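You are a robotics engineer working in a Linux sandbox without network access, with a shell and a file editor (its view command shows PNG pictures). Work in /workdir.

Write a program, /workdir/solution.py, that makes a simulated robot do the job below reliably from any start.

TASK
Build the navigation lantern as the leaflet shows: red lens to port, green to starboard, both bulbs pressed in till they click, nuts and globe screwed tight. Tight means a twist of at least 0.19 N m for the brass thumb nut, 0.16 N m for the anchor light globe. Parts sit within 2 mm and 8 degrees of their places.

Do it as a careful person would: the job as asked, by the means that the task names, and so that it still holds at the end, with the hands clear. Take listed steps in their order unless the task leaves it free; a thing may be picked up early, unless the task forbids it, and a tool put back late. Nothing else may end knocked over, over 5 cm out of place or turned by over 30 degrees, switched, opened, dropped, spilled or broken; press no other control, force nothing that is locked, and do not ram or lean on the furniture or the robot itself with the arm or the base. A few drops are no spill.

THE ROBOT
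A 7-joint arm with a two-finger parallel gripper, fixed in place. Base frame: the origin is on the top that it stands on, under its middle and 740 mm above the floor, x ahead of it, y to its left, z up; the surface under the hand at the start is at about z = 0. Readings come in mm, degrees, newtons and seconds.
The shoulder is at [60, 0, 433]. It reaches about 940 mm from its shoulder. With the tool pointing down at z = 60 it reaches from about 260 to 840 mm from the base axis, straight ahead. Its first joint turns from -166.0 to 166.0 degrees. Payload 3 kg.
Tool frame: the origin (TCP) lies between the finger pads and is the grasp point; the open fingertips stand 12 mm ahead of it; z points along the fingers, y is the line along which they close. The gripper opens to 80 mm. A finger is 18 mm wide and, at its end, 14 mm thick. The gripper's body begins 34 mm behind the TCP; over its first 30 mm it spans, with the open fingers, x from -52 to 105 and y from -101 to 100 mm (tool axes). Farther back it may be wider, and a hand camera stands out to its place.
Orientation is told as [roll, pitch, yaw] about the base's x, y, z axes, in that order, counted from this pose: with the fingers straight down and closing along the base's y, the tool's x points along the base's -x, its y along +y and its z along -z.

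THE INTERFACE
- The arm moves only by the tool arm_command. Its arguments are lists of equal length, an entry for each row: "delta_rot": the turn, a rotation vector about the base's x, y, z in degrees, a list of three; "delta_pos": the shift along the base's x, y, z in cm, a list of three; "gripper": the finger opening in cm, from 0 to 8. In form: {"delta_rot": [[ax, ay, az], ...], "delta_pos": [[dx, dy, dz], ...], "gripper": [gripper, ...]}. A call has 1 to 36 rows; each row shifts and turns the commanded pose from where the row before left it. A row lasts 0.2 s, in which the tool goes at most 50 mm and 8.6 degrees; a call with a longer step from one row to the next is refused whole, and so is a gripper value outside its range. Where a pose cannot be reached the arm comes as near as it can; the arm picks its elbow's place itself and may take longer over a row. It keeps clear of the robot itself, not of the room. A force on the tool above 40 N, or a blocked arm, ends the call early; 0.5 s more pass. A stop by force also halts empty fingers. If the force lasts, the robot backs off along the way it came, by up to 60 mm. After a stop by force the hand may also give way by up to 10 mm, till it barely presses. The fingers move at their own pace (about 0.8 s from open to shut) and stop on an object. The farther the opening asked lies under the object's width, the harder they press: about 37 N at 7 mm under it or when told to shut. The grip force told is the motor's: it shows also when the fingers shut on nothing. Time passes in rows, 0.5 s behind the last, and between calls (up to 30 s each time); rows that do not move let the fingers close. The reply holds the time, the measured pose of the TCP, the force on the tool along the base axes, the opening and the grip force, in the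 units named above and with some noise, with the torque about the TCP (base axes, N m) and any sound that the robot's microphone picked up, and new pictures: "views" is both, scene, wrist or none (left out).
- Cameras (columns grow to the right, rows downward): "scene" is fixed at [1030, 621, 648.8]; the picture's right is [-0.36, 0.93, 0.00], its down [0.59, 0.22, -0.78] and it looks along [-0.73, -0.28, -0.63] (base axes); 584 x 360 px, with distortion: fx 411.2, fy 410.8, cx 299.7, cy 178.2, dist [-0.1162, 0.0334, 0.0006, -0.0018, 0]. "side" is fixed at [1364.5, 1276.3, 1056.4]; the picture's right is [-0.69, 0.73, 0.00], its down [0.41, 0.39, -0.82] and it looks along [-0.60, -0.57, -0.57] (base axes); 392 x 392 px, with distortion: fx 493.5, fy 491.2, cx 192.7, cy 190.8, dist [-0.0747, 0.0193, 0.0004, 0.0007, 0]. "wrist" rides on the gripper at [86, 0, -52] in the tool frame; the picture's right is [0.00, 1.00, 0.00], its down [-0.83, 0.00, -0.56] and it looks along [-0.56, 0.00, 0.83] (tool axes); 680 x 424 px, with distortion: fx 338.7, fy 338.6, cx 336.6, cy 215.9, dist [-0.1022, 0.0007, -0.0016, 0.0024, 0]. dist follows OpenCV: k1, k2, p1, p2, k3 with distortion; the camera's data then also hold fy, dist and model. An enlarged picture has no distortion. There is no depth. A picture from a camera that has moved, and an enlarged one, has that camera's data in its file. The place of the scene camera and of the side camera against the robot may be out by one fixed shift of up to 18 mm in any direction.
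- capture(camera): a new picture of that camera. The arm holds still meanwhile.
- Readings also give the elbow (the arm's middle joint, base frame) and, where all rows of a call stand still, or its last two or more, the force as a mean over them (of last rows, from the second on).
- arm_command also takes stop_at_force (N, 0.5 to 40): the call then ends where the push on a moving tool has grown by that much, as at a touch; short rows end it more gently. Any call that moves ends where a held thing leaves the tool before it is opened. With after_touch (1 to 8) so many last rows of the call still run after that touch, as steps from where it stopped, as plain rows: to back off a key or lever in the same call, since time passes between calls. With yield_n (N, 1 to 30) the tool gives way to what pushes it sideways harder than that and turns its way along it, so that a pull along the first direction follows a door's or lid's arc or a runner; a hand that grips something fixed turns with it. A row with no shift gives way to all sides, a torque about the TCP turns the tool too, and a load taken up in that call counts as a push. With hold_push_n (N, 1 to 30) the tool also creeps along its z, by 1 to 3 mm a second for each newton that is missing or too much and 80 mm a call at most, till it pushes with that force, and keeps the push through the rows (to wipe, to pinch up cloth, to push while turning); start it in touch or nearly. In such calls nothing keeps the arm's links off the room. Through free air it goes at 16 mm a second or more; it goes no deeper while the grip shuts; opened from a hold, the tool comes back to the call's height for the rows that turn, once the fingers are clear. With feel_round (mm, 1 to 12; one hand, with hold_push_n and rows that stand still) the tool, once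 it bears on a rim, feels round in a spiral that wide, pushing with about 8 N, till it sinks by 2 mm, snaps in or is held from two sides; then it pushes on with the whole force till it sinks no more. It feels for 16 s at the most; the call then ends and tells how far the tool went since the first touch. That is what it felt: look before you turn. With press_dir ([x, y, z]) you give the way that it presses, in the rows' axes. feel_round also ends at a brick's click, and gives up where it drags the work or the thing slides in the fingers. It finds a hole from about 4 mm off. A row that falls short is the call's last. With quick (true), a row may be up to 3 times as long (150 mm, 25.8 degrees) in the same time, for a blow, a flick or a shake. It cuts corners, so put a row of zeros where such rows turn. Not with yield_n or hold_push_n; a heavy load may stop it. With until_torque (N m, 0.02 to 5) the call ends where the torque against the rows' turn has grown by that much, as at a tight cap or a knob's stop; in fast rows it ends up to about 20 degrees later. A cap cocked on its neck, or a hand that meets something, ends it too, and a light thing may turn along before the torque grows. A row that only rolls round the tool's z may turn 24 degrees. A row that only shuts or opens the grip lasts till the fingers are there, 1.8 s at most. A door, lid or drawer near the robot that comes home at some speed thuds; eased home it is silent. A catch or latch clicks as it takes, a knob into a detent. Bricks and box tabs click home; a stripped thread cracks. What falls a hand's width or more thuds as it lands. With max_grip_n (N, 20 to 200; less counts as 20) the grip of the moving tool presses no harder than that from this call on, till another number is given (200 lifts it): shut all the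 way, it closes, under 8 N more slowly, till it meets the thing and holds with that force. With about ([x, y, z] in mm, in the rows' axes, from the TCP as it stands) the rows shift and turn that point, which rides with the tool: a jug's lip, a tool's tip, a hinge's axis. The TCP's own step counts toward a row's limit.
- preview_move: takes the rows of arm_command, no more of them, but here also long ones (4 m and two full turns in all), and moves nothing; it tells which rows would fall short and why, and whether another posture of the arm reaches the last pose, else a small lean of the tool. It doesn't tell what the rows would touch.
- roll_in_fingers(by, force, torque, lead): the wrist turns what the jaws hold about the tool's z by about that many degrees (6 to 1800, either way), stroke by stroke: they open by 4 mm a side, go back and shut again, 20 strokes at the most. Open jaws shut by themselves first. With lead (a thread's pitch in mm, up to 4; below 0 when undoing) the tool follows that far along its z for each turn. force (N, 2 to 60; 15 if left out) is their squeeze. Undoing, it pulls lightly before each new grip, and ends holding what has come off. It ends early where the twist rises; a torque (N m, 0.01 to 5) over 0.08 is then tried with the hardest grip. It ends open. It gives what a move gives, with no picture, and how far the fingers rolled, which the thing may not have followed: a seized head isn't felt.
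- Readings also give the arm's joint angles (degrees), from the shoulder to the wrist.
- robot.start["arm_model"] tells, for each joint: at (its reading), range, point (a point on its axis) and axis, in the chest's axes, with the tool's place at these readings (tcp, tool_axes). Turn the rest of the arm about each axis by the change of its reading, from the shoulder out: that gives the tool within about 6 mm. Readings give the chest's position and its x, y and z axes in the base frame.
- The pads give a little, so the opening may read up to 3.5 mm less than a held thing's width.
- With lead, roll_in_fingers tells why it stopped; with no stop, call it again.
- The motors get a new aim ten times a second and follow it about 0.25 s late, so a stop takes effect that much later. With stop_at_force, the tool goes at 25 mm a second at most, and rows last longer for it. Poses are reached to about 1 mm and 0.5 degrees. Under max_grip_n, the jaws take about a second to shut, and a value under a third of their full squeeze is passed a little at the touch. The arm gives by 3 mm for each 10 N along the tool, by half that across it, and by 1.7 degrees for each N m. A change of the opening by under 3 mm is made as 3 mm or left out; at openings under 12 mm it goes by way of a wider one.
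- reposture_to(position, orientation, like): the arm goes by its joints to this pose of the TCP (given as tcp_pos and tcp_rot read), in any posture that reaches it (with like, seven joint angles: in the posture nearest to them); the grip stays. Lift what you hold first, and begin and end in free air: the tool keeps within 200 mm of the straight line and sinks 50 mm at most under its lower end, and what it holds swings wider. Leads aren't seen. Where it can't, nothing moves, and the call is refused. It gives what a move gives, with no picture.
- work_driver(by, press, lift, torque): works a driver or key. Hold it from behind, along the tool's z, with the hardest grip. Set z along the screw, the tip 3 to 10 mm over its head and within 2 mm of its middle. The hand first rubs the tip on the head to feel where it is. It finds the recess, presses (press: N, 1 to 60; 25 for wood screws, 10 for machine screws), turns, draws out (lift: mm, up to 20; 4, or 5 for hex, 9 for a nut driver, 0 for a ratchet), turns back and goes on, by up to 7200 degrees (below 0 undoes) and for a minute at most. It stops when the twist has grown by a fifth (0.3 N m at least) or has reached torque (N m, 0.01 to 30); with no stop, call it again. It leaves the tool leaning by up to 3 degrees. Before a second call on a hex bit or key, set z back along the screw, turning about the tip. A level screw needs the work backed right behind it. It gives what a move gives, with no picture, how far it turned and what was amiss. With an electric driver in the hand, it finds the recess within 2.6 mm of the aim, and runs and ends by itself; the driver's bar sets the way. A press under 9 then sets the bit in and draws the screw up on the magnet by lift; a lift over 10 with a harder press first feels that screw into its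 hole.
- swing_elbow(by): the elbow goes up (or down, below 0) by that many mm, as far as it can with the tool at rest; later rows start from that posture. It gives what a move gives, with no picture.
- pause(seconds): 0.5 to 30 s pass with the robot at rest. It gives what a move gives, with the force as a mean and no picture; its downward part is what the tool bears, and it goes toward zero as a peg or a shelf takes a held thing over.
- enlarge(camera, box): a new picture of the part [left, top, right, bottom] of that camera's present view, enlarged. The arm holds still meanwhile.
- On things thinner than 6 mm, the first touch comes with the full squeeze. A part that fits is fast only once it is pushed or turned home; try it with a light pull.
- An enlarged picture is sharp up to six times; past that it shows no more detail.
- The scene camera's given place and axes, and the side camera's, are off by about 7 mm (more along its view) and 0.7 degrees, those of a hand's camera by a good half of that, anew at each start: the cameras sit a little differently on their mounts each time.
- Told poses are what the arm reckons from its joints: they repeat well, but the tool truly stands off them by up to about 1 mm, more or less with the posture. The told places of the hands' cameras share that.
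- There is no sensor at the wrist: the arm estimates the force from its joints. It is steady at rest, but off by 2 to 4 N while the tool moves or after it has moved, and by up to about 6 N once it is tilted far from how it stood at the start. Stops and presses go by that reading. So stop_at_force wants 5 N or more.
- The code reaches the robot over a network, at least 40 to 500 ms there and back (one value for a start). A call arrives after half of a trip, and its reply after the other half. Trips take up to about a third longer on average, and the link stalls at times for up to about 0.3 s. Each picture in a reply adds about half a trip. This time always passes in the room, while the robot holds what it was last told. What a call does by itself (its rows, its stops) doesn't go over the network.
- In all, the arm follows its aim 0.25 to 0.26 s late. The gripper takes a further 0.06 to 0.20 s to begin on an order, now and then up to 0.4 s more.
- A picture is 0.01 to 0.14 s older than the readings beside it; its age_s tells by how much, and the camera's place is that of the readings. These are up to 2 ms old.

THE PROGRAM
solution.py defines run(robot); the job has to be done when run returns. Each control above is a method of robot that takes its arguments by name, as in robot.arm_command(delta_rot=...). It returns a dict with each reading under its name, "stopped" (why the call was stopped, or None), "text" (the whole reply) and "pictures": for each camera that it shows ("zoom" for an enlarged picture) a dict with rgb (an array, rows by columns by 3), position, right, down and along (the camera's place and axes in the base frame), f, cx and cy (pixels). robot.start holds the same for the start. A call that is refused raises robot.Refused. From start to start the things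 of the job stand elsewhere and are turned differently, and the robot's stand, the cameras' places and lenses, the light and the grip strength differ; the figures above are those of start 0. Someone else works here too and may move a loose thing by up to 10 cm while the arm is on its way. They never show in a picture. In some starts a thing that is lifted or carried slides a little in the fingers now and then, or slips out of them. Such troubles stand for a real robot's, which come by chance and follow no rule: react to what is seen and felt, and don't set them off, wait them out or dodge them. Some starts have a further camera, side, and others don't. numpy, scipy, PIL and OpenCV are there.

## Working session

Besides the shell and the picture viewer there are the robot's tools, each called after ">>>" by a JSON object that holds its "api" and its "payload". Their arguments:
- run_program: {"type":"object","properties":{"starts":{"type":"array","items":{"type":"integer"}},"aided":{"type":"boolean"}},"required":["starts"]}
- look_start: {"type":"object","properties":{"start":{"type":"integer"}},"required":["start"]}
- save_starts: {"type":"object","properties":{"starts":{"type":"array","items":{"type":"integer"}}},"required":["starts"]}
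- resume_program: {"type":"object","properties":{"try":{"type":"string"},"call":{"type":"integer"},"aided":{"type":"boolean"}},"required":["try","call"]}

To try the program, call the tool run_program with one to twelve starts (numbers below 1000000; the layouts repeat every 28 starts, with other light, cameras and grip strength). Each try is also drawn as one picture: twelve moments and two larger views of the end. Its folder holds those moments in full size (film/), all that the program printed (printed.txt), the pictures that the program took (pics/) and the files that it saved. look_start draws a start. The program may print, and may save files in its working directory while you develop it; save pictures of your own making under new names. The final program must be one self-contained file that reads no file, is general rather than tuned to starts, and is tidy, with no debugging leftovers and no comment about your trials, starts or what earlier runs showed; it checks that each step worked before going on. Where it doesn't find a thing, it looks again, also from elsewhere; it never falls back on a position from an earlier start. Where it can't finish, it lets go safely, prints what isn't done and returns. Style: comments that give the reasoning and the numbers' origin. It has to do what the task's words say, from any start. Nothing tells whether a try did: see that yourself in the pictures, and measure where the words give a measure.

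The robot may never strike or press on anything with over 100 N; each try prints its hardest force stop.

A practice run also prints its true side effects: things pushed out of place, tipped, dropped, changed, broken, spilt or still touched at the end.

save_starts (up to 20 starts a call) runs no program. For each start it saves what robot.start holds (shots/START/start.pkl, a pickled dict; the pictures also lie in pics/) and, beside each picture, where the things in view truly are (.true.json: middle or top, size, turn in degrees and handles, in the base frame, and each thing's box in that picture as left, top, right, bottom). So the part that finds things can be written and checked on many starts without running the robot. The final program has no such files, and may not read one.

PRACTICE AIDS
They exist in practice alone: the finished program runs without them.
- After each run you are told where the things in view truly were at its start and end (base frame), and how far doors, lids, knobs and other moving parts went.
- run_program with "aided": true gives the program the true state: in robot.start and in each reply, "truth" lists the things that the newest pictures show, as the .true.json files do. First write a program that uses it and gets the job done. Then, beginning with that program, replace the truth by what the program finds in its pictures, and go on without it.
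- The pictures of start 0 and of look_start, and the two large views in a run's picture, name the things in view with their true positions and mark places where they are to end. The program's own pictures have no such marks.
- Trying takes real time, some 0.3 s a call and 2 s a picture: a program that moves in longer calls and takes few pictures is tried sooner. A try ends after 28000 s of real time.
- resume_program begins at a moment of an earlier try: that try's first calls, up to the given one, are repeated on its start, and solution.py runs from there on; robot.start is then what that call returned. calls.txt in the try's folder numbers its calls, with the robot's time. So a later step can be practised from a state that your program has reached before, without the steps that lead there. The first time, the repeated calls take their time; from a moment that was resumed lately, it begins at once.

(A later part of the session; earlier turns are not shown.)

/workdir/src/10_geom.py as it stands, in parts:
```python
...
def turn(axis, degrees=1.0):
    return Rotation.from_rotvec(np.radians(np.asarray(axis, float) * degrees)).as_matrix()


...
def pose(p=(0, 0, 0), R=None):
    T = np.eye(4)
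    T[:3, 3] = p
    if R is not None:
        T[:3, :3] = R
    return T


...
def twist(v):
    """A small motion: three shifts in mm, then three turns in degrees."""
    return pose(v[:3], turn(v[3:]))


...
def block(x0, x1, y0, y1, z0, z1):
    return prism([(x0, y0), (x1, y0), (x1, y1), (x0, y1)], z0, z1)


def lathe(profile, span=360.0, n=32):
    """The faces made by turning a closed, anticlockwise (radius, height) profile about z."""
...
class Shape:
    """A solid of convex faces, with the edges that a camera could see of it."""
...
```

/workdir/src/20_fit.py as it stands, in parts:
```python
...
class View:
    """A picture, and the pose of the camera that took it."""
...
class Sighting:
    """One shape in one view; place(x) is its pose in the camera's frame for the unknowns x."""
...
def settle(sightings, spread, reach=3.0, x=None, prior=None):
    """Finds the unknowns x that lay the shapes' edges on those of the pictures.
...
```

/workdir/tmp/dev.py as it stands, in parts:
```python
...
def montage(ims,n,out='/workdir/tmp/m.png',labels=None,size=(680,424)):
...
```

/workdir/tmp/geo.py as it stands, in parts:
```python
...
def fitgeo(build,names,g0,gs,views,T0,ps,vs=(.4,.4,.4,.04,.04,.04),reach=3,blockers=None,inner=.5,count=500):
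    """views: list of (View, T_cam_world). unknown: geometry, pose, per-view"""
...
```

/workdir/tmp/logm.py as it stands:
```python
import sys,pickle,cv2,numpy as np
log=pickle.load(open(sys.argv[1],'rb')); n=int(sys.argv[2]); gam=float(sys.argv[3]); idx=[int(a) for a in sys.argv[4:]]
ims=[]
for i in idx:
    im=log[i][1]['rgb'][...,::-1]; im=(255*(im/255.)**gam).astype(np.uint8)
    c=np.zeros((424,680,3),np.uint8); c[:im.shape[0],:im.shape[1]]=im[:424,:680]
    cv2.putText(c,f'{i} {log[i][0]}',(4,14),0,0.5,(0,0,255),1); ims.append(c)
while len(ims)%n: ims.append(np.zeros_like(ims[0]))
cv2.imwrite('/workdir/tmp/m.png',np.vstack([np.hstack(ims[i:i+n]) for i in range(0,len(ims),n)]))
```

View /workdir/tmp/m.png

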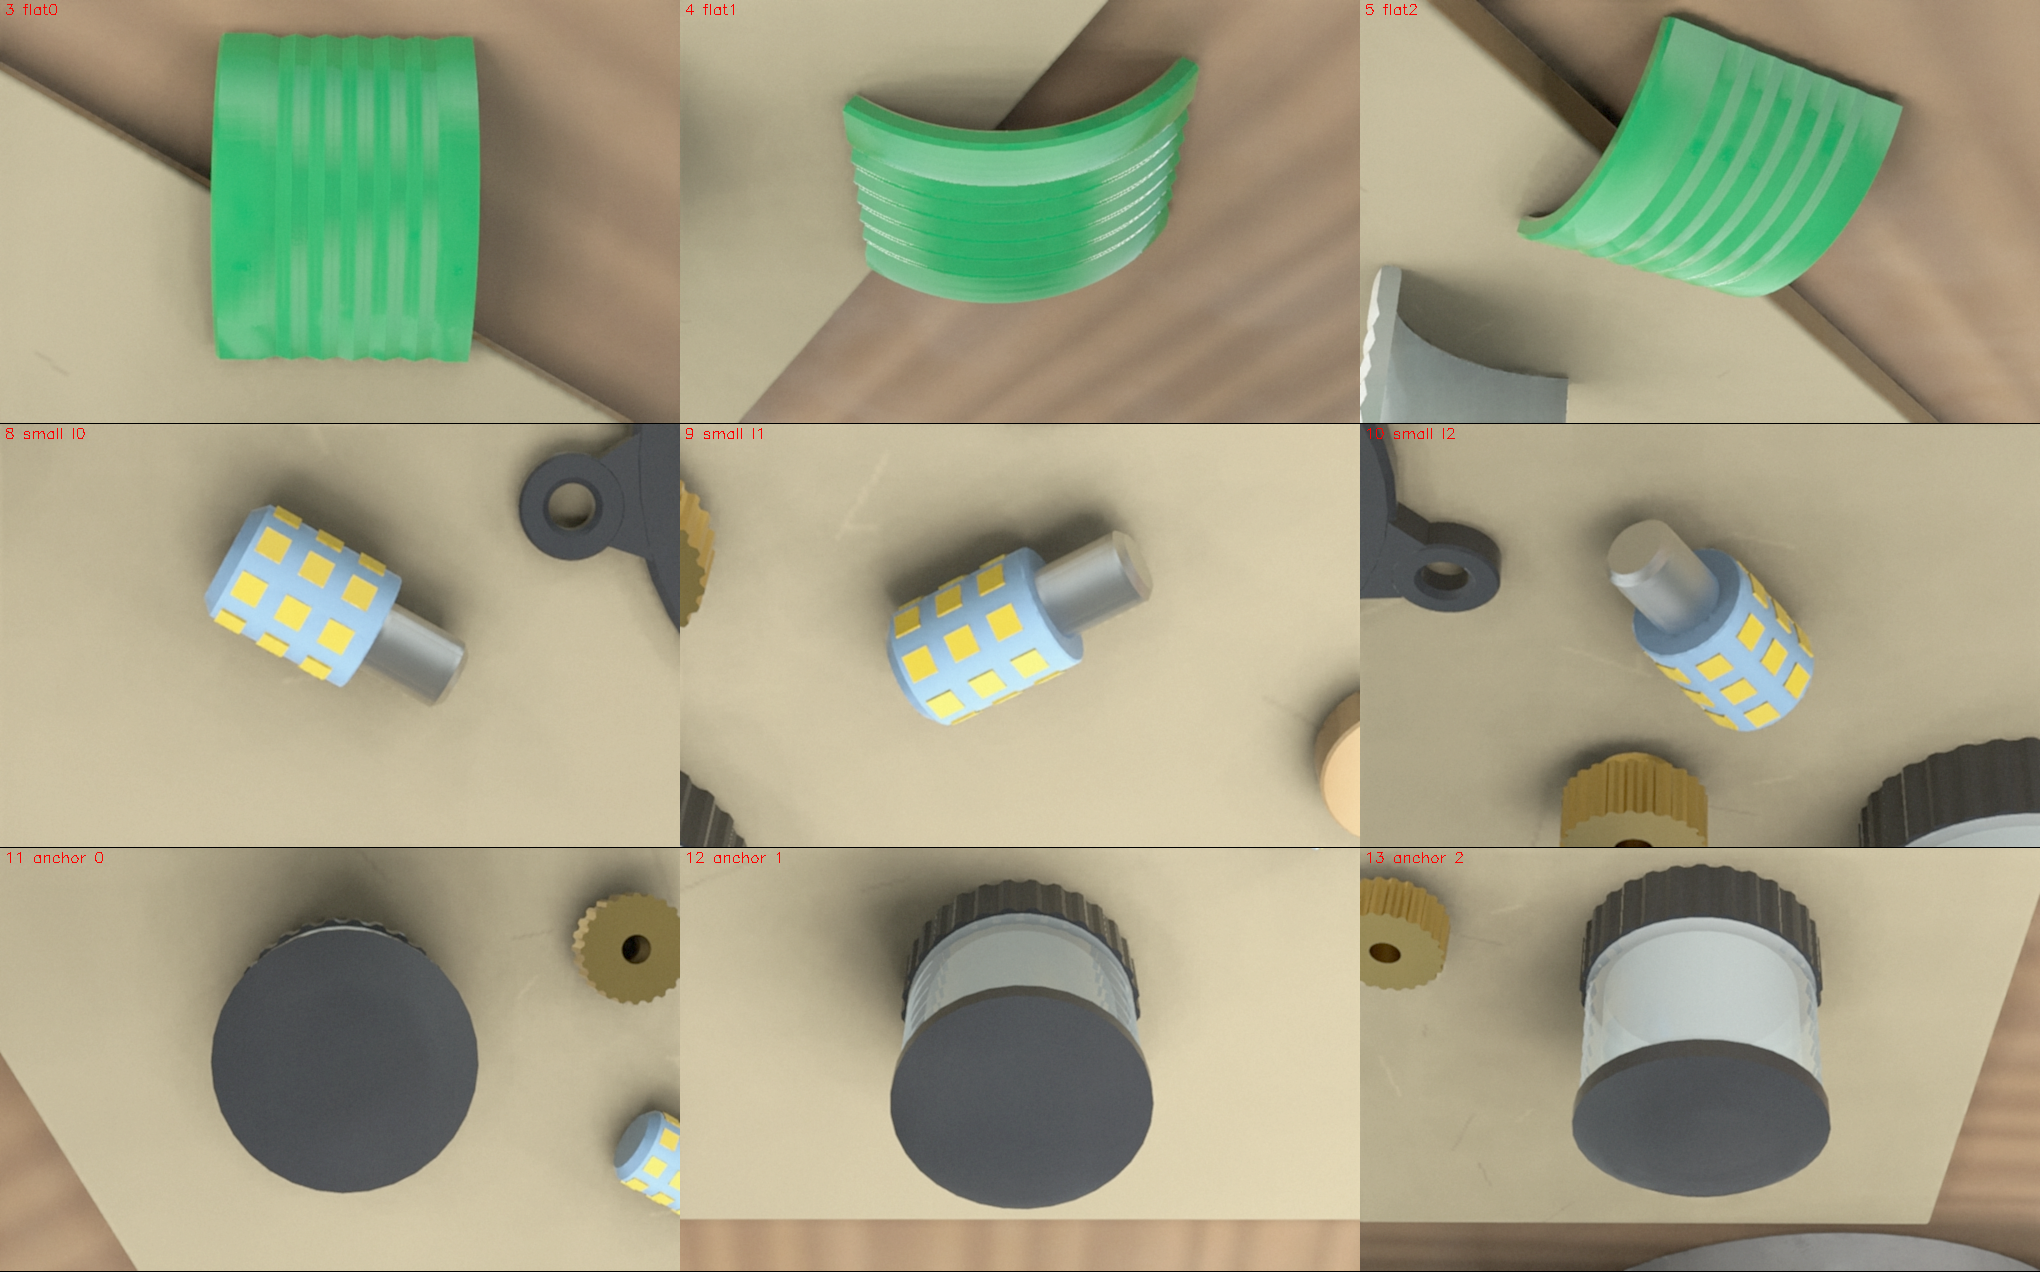

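```bash
cd /workdir && grep -A16 '^26 ' tmp/all.txt | head -17 && cat > tmp/parts2.py <<'EOF'
exec(open('/workdir/tmp/geo.py').read())
log=pickle.load(open('/workdir/runs/006_start26/log.pkl','rb'))
plate=Shape(block(-85,85,-100,100,20.9,21)); labels=Shape(block(-61,-41,54.5,96.5,21,21.01)+block(-61,-41,-96.5,-54.5,21,21.01))
body=Shape(lathe([(0,17),(48,17),(48,40),(0,40)]))
F=pose([320,395,0])
S=[]
for i in range(3):
    v=View(log[i][1])
    for sh in (plate,labels):
        S.append(Sighting(v,sh,lambda x,v=v: inv(v.told@twist(x[:6]))@F@twist(x[6:12]),[(body,inv(v.told)@F)]))
x=settle(S,[5,5,5,.6,.6,.6,1,1,1,.05,.05,.2],reach=12); print(x,[round(s.support,2) for s in S])
def vs(*ii): 
    out=[]
    for i in ii:
        v=View(log[i][1]); out.append((v,inv(v.told@twist(x[:6]))))
    return out
ims=[]
def bulb(rb,hb,r,H,c0,c1): return [Shape(lathe([(0,0),(rb-c0,0),(rb,c0),(rb,hb),(r,hb),(r,H-c1),(r-c1,H),(0,H)]))]
ims+=fitgeo(bulb,'rb hb r H c0 c1',[5.2,14,9,38,1,2],[.5,1,.3,.3,.3,.5],vs(8,9,10),pose([335,105,18.4],turn(Z,-59+180)@turn(Y,90))@pose([0,0,-19]),[2,2,2,4,1,.01])
if fitgeo.T: pass
ims2=fitgeo(bulb,'rb hb r H c0 c1',[5.2,14,9,38,1,2],[.5,1,.3,.3,.3,.5],vs(8,9,10),pose([335,105,18.4],turn(Z,-59)@turn(Y,90))@pose([0,0,-19]),[2,2,2,4,1,.01])
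def globe(r0,h0,r1,h1,r2,H): return [Shape(lathe([(0,0),(r0,0),(r0,h0),(r1,h0),(r1,h1),(r2,h1),(r2,H),(0,H)]))]
ims+=ims2+fitgeo(globe,'r0 h0 r1 h1 r2 H',[26.6,17,24,53,25,56],[.5,3,1,1,1,.3],vs(11,12,13),pose([263,49,9.4]),[2,2,.7,.05,.05,.01])
montage(ims,3,size=(500,312))
EOF
python tmp/parts2.py
```

```text
26 [320.1, 428.4, 278.6] [0.0, 0.0, 0.0] [59.0, 5.7, -0.2, 136.7, 0.0, 37.6, 58.7] ['scene', 'wrist', 'side'] [ 16.6 995.  753. ]
     anchor light globe [263.0, 49.0, 37.0] [54.0, 54.0, 56.0] 104.0 0 r=268
     brass thumb nut [145.0, 265.0, 17.0] [25.0, 25.0, 15.0] 160.0 0 r=302
     brass thumb nut [278.0, 116.0, 17.0] [25.0, 25.0, 15.0] 161.0 0 r=301
     brass thumb nut [279.0, 207.0, 17.0] [25.0, 25.0, 15.0] 57.0 0 r=347
     green side lens [119.0, 616.0, 12.0] [15.0, 58.0, 45.0] -151.0 90 r=627
     lantern deck [369.0, 195.0, 18.0] [120.0, 113.0, 18.0] -90.0 0 r=417
     lantern foot [320.0, 395.0, 58.0] [200.0, 170.0, 98.0] -90.0 0 r=508
     lantern kit board [295.0, 395.0, 9.0] [840.0, 330.0, 17.0] -90.0 0 r=493
     lantern leaflet [581.0, 432.0, 133.0] [420.0, 193.0, 265.0] -90.0 0 r=724
     large lantern bulb [450.0, 483.0, 21.0] [24.0, 24.0, 40.0] 84.0 90 r=660
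     light screen [173.0, 500.0, 32.0] [27.0, 16.0, 46.0] -25.0 0 r=529
     light screen [280.0, 615.0, 32.0] [27.0, 16.0, 46.0] 51.0 0 r=676
     red side lens [316.0, 747.0, 32.0] [15.0, 58.0, 45.0] 77.0 0 r=811
     small lantern bulb [335.0, 105.0, 18.0] [18.0, 18.0, 38.0] -59.0 90 r=351
     white stern lens [199.0, 644.0, 32.0] [21.0, 68.0, 45.0] -3.0 0 r=674
27 [197.6, 445.1, 270.2] [0.0, 0.0, 0.0] [72.4, 1.7, 0.4, 143.7, 0.0, 34.6, 72.8] ['scene', 'wrist', 'side'] [1025.8  540.5  757.1]
[-2.43  3.95 -1.38 -0.02  0.67 -0.14  0.96  0.24 -0.5  -0.07 -0.06  0.  ] [np.float64(1.0), np.float64(1.0), np.float64(0.99), np.float64(1.0), np.float64(0.99), np.float64(0.88)]
rb=5.14(0.03), hb=14.81(0.17), r=8.46(0.02), H=37.86(0.18), c0=0.97(0.19), c1=2.94(0.04) | pose [346.42  88.08  19.03 -94.67  50.75  92.2 ] support [0.23, 0.19, 0.22]
rb=5.89(0.03), hb=12.84(0.07), r=8.13(0.03), H=37.80(0.15), c0=1.19(0.08), c1=2.72(0.13) | pose [326.09 120.96  16.85  43.42  76.81 -47.38] support [0.17, 0.16, 0.16]
r0=26.22(0.05), h0=18.51(0.08), r1=25.44(0.05), h1=50.33(0.12), r2=26.26(0.05), H=54.90(0.14) | pose [264.2   49.3    8.13  -0.01  -0.05   0.  ] support [0.98, 0.59, 0.62]
```

View /workdir/tmp/m.png

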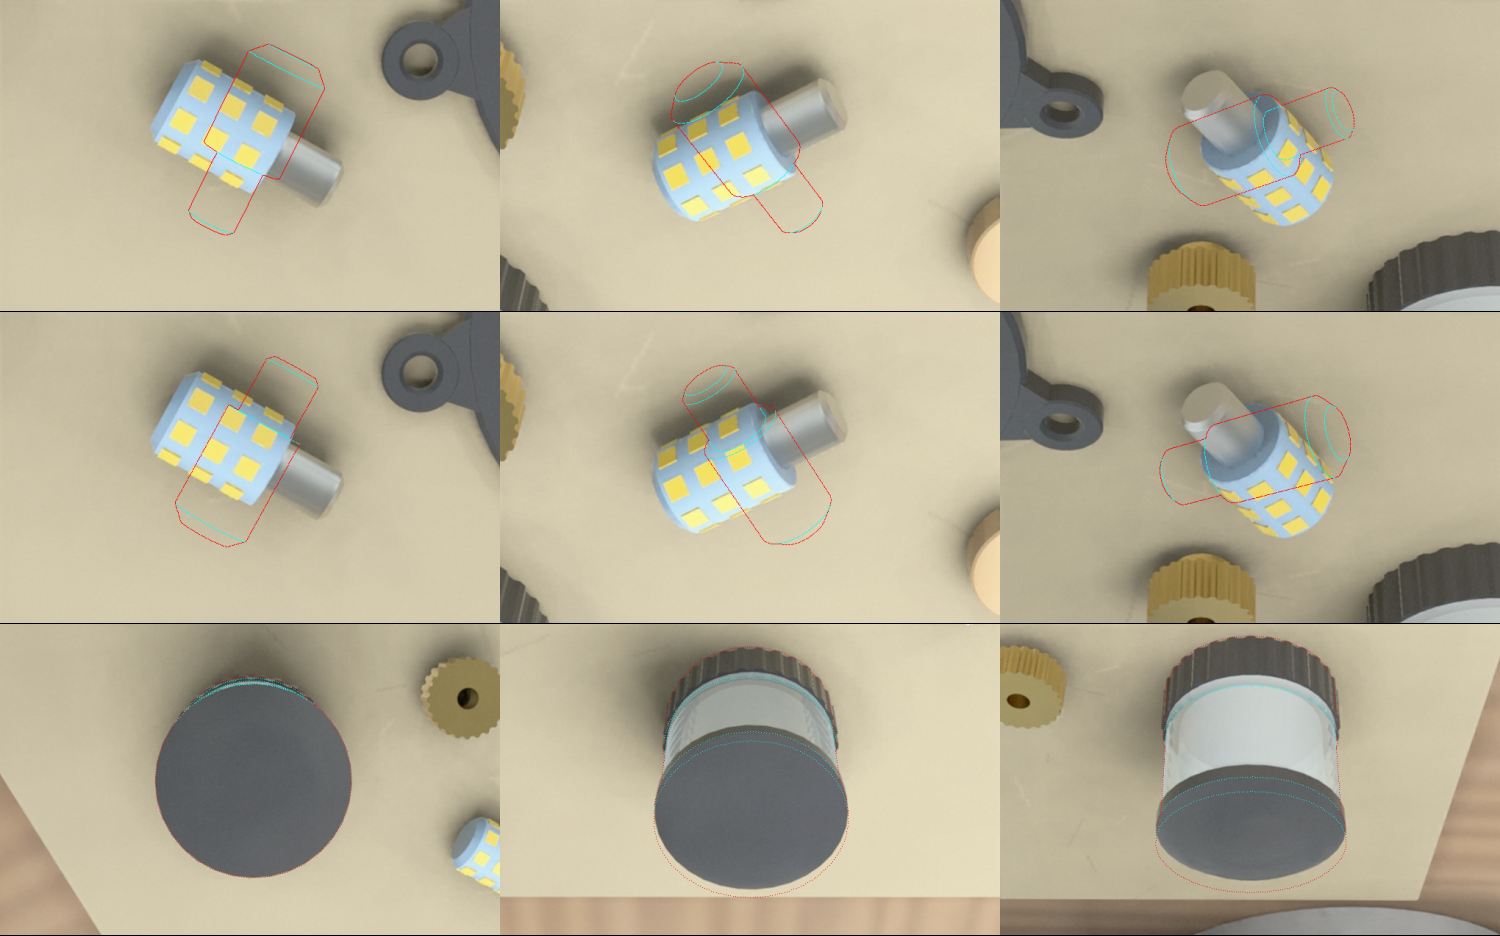

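```bash
cd /workdir && python - <<'EOF'
s=open('tmp/parts2.py').read()
s=s.replace('-59+180','-59+90').replace('turn(Z,-59)@','turn(Z,-59-90)@').replace("[26.6,17,24,53,25,56],[.5,3,1,1,1,.3]","[26.6,16,25,48,26,51],[.5,3,1,3,1,3]").replace('pose([263,49,9.4])','pose([264,49.3,9])')
open('tmp/parts2.py','w').write(s)
EOF
python tmp/parts2.py
```

```text
[-2.43  3.95 -1.38 -0.02  0.67 -0.14  0.96  0.24 -0.5  -0.07 -0.06  0.  ] [np.float64(1.0), np.float64(1.0), np.float64(0.99), np.float64(1.0), np.float64(0.99), np.float64(0.88)]
rb=5.64(0.02), hb=14.28(0.04), r=8.77(0.02), H=37.33(0.07), c0=0.00(0.02), c1=3.21(0.03) | pose [319.84  94.75  17.23 -24.54  87.98  24.36] support [0.56, 0.69, 0.56]
rb=5.51(0.01), hb=14.03(0.03), r=9.29(0.02), H=38.13(0.07), c0=1.22(0.02), c1=2.03(0.02) | pose [ 352.27  114.61   18.45  109.93   30.39 -109.77] support [0.96, 0.98, 0.98]
r0=25.54(0.05), h0=15.16(0.06), r1=25.53(0.04), h1=47.36(0.11), r2=26.45(0.04), H=51.28(0.10) | pose [264.2   49.18   8.3   -0.03   0.     0.  ] support [0.96, 0.86, 0.93]
```

View /workdir/tmp/m.png

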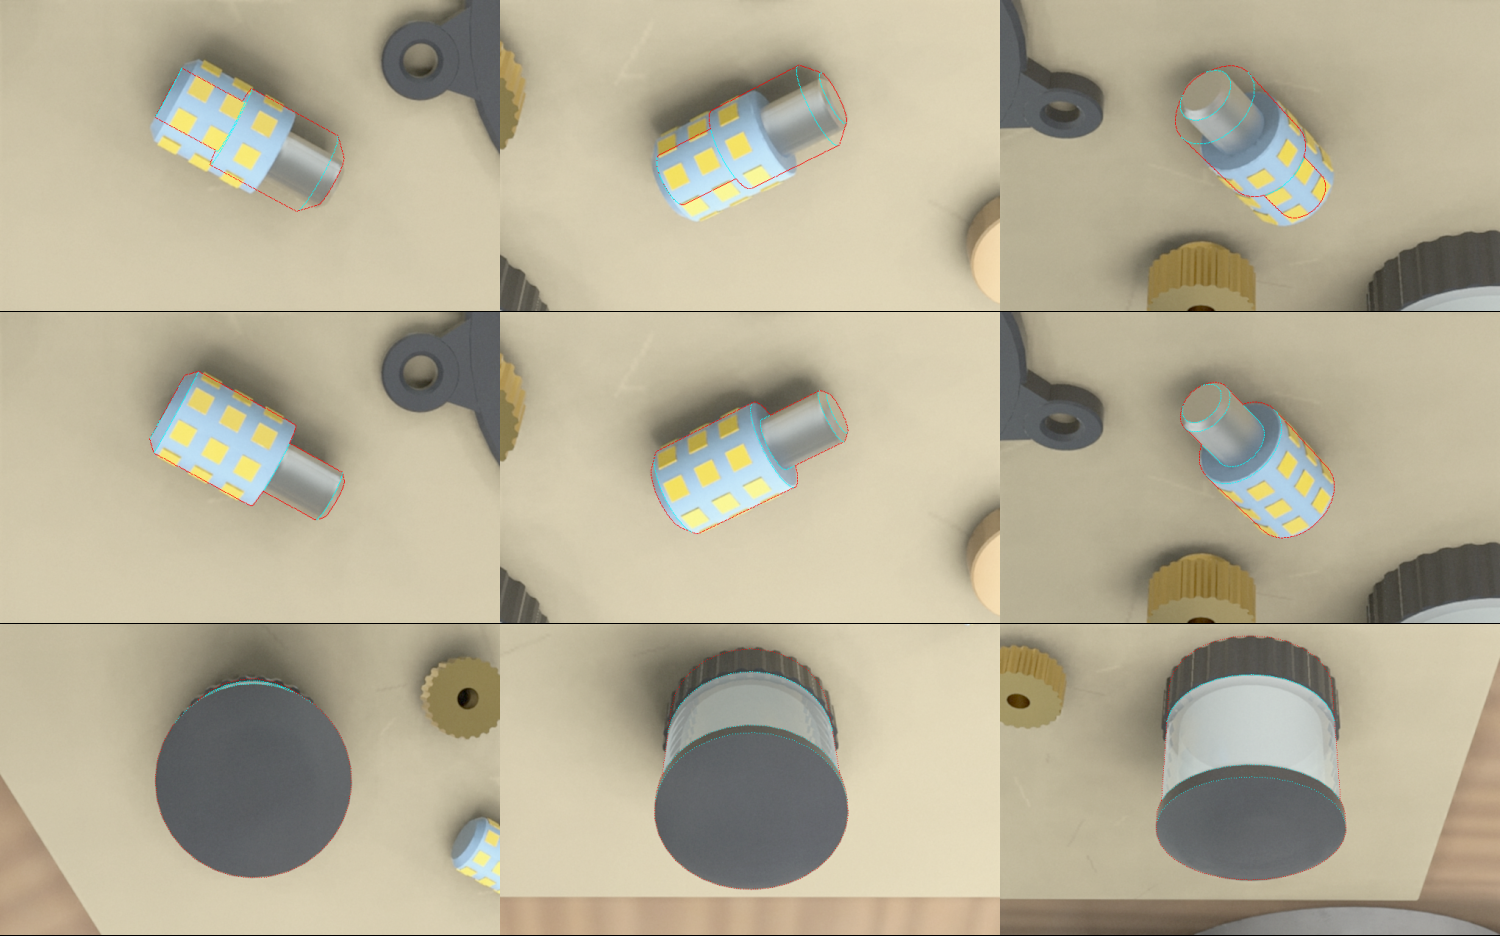

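```bash
cd /workdir
python tmp/logm.py runs/005_start2/log.pkl 3 0.55 0 1 6 9 12 15 && cat tmp/foot3.py
```

```text
exec(open('/workdir/tmp/dev.py').read())
log=pickle.load(open('/workdir/runs/005_start2/log.pkl','rb'))
x,cams=pickle.load(open('/workdir/tmp/cal005.pkl','rb'))
V={};T={}
for i in range(22):
    if log[i][0].startswith('footw'): cur=cams[i]@pose([0,0,-4])
    else: V[i]=View(log[i][1]); T[i]=cur
G={}
for i,v in V.items():
    c=np.sqrt(v.smooth.mean(2)+4); gx=cv2.Sobel(c,cv2.CV_32F,1,0); gy=cv2.Sobel(c,cv2.CV_32F,0,1)
    G[i]=np.dstack([gx,gy])
def energy(P,Tn):
    # P: (...,n,3), Tn: tangents
    tot=0
    for i,v in V.items():
        uv=v.pixels(carry(T[i],P)); d=unit(v.pixels(carry(T[i],P+.05*Tn))-uv)
        g=v.sample(uv.reshape(-1,P.shape[-2],2),G[i]).reshape(uv.shape)
        e=np.abs(g[...,0]*d[...,1]-g[...,1]*d[...,0])*v.within(uv,2)
        tot=tot+np.minimum(e,1.2).mean(-1)
    return tot
def show(E,ext,name):
    E=np.clip((E-np.percentile(E,5))/(E.max()-np.percentile(E,5)),0,1)
    im=cv2.applyColorMap((E[::-1]*255).astype(np.uint8),cv2.COLORMAP_INFERNO); im=cv2.resize(im,None,fx=3,fy=3)
    s=3/0.25
    for r in np.arange(np.ceil(ext[0]/5)*5,ext[1],5): cv2.putText(im,'%d'%r,(int((r-ext[0])*s)-6,im.shape[0]-3),0,.35,(255,255,255)); cv2.line(im,(int((r-ext[0])*s)+1,0),(int((r-ext[0])*s)+1,8),(255,255,255))
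    for z in np.arange(np.ceil(ext[2]/5)*5,ext[3],5): cv2.putText(im,'%d'%z,(2,im.shape[0]-int((z-ext[2])*s)+2),0,.35,(255,255,255))
    return im
def peaks(E,a,b,n=16):
    m=(E==cv2.dilate(E.astype(np.float32),np.ones((7,5)))) if E.dtype==np.float32 else None
    k=np.argwhere(m); k=k[np.argsort(-E[m])][:n]
    print([(float(a[j]),float(b[i]),round(float(E[i,j]),1)) for i,j in k])
rs=np.arange(4,52,.25); zs=np.arange(18,60,.25); a=np.radians(np.arange(0,360,5))
E=np.array([energy(np.stack([rs[:,None]*np.cos(a),rs[:,None]*np.sin(a),np.full((len(rs),len(a)),z)],-1),np.stack([-np.sin(a),np.cos(a),0*a],-1)) for z in zs],np.float32)
peaks(E,rs,zs); im1=show(E,(4,52,18,60),'')
ts=np.arange(-10,10,.25); u=np.arange(18,42,1.5)
E=0
for A in (112.5,-112.5):
    R=turn(Z,A)
    E=E+np.array([energy(np.stack([u+0*ts[:,None],ts[:,None]+0*u,np.full((len(ts),len(u)),z)],-1)@R.T,R[:,0]) for z in zs],np.float32)
peaks(E,ts,zs); im2=show(E,(-10,10,18,60),'')
u=np.arange(-2.5,2.6,.5); E=0
for A in (112.5,-112.5):
    R=turn(Z,A)
    E=E+np.array([energy(np.stack([rs[:,None]+0*u,0*rs[:,None]+u,np.full((len(rs),len(u)),z)],-1)@R.T,R[:,1]) for z in zs],np.float32)
peaks(E,rs,zs); im3=show(E,(4,52,18,60),'')
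cv2.imwrite('/workdir/tmp/m.png',np.hstack([im1,im2,im3]))
# triangulate by-hand points
def tri(obs):
    A=0;b=0
    for i,uv in obs:
        v=V[i]; v.camera=inv(T[i]); d=unit(v.rays([uv])[0]); M=np.eye(3)-np.outer(d,d); A=A+M; b=b+M@v.camera[:3,3]
    return np.linalg.solve(A,b)
p=tri([(1,(127,318)),(4,(126,590-424)),(7,(826-680,819-424)),(17,(1249-680,1616-1272))]); print('stbd stud',p,np.hypot(*p[:2]),heading(p))
p=tri([(1,(574,317)),(4,(575,588-424)),(7,(1234-680,818-424)),(17,(809-680,1620-1272))]); print('port stud',p,np.hypot(*p[:2]),heading(p))
p=tri([(12,(139,1143-848)),(15,(350,1465-1272)),(17,(1027-680,1283-1272))]); print('bow stud',p)
p=tri([(1,(349,261)),(4,(350,661-424)),(7,(1029-680,702-424)),(12,(348,1109-848)),(17,(1028-680,1508-1272))]); print('socket',p)
```

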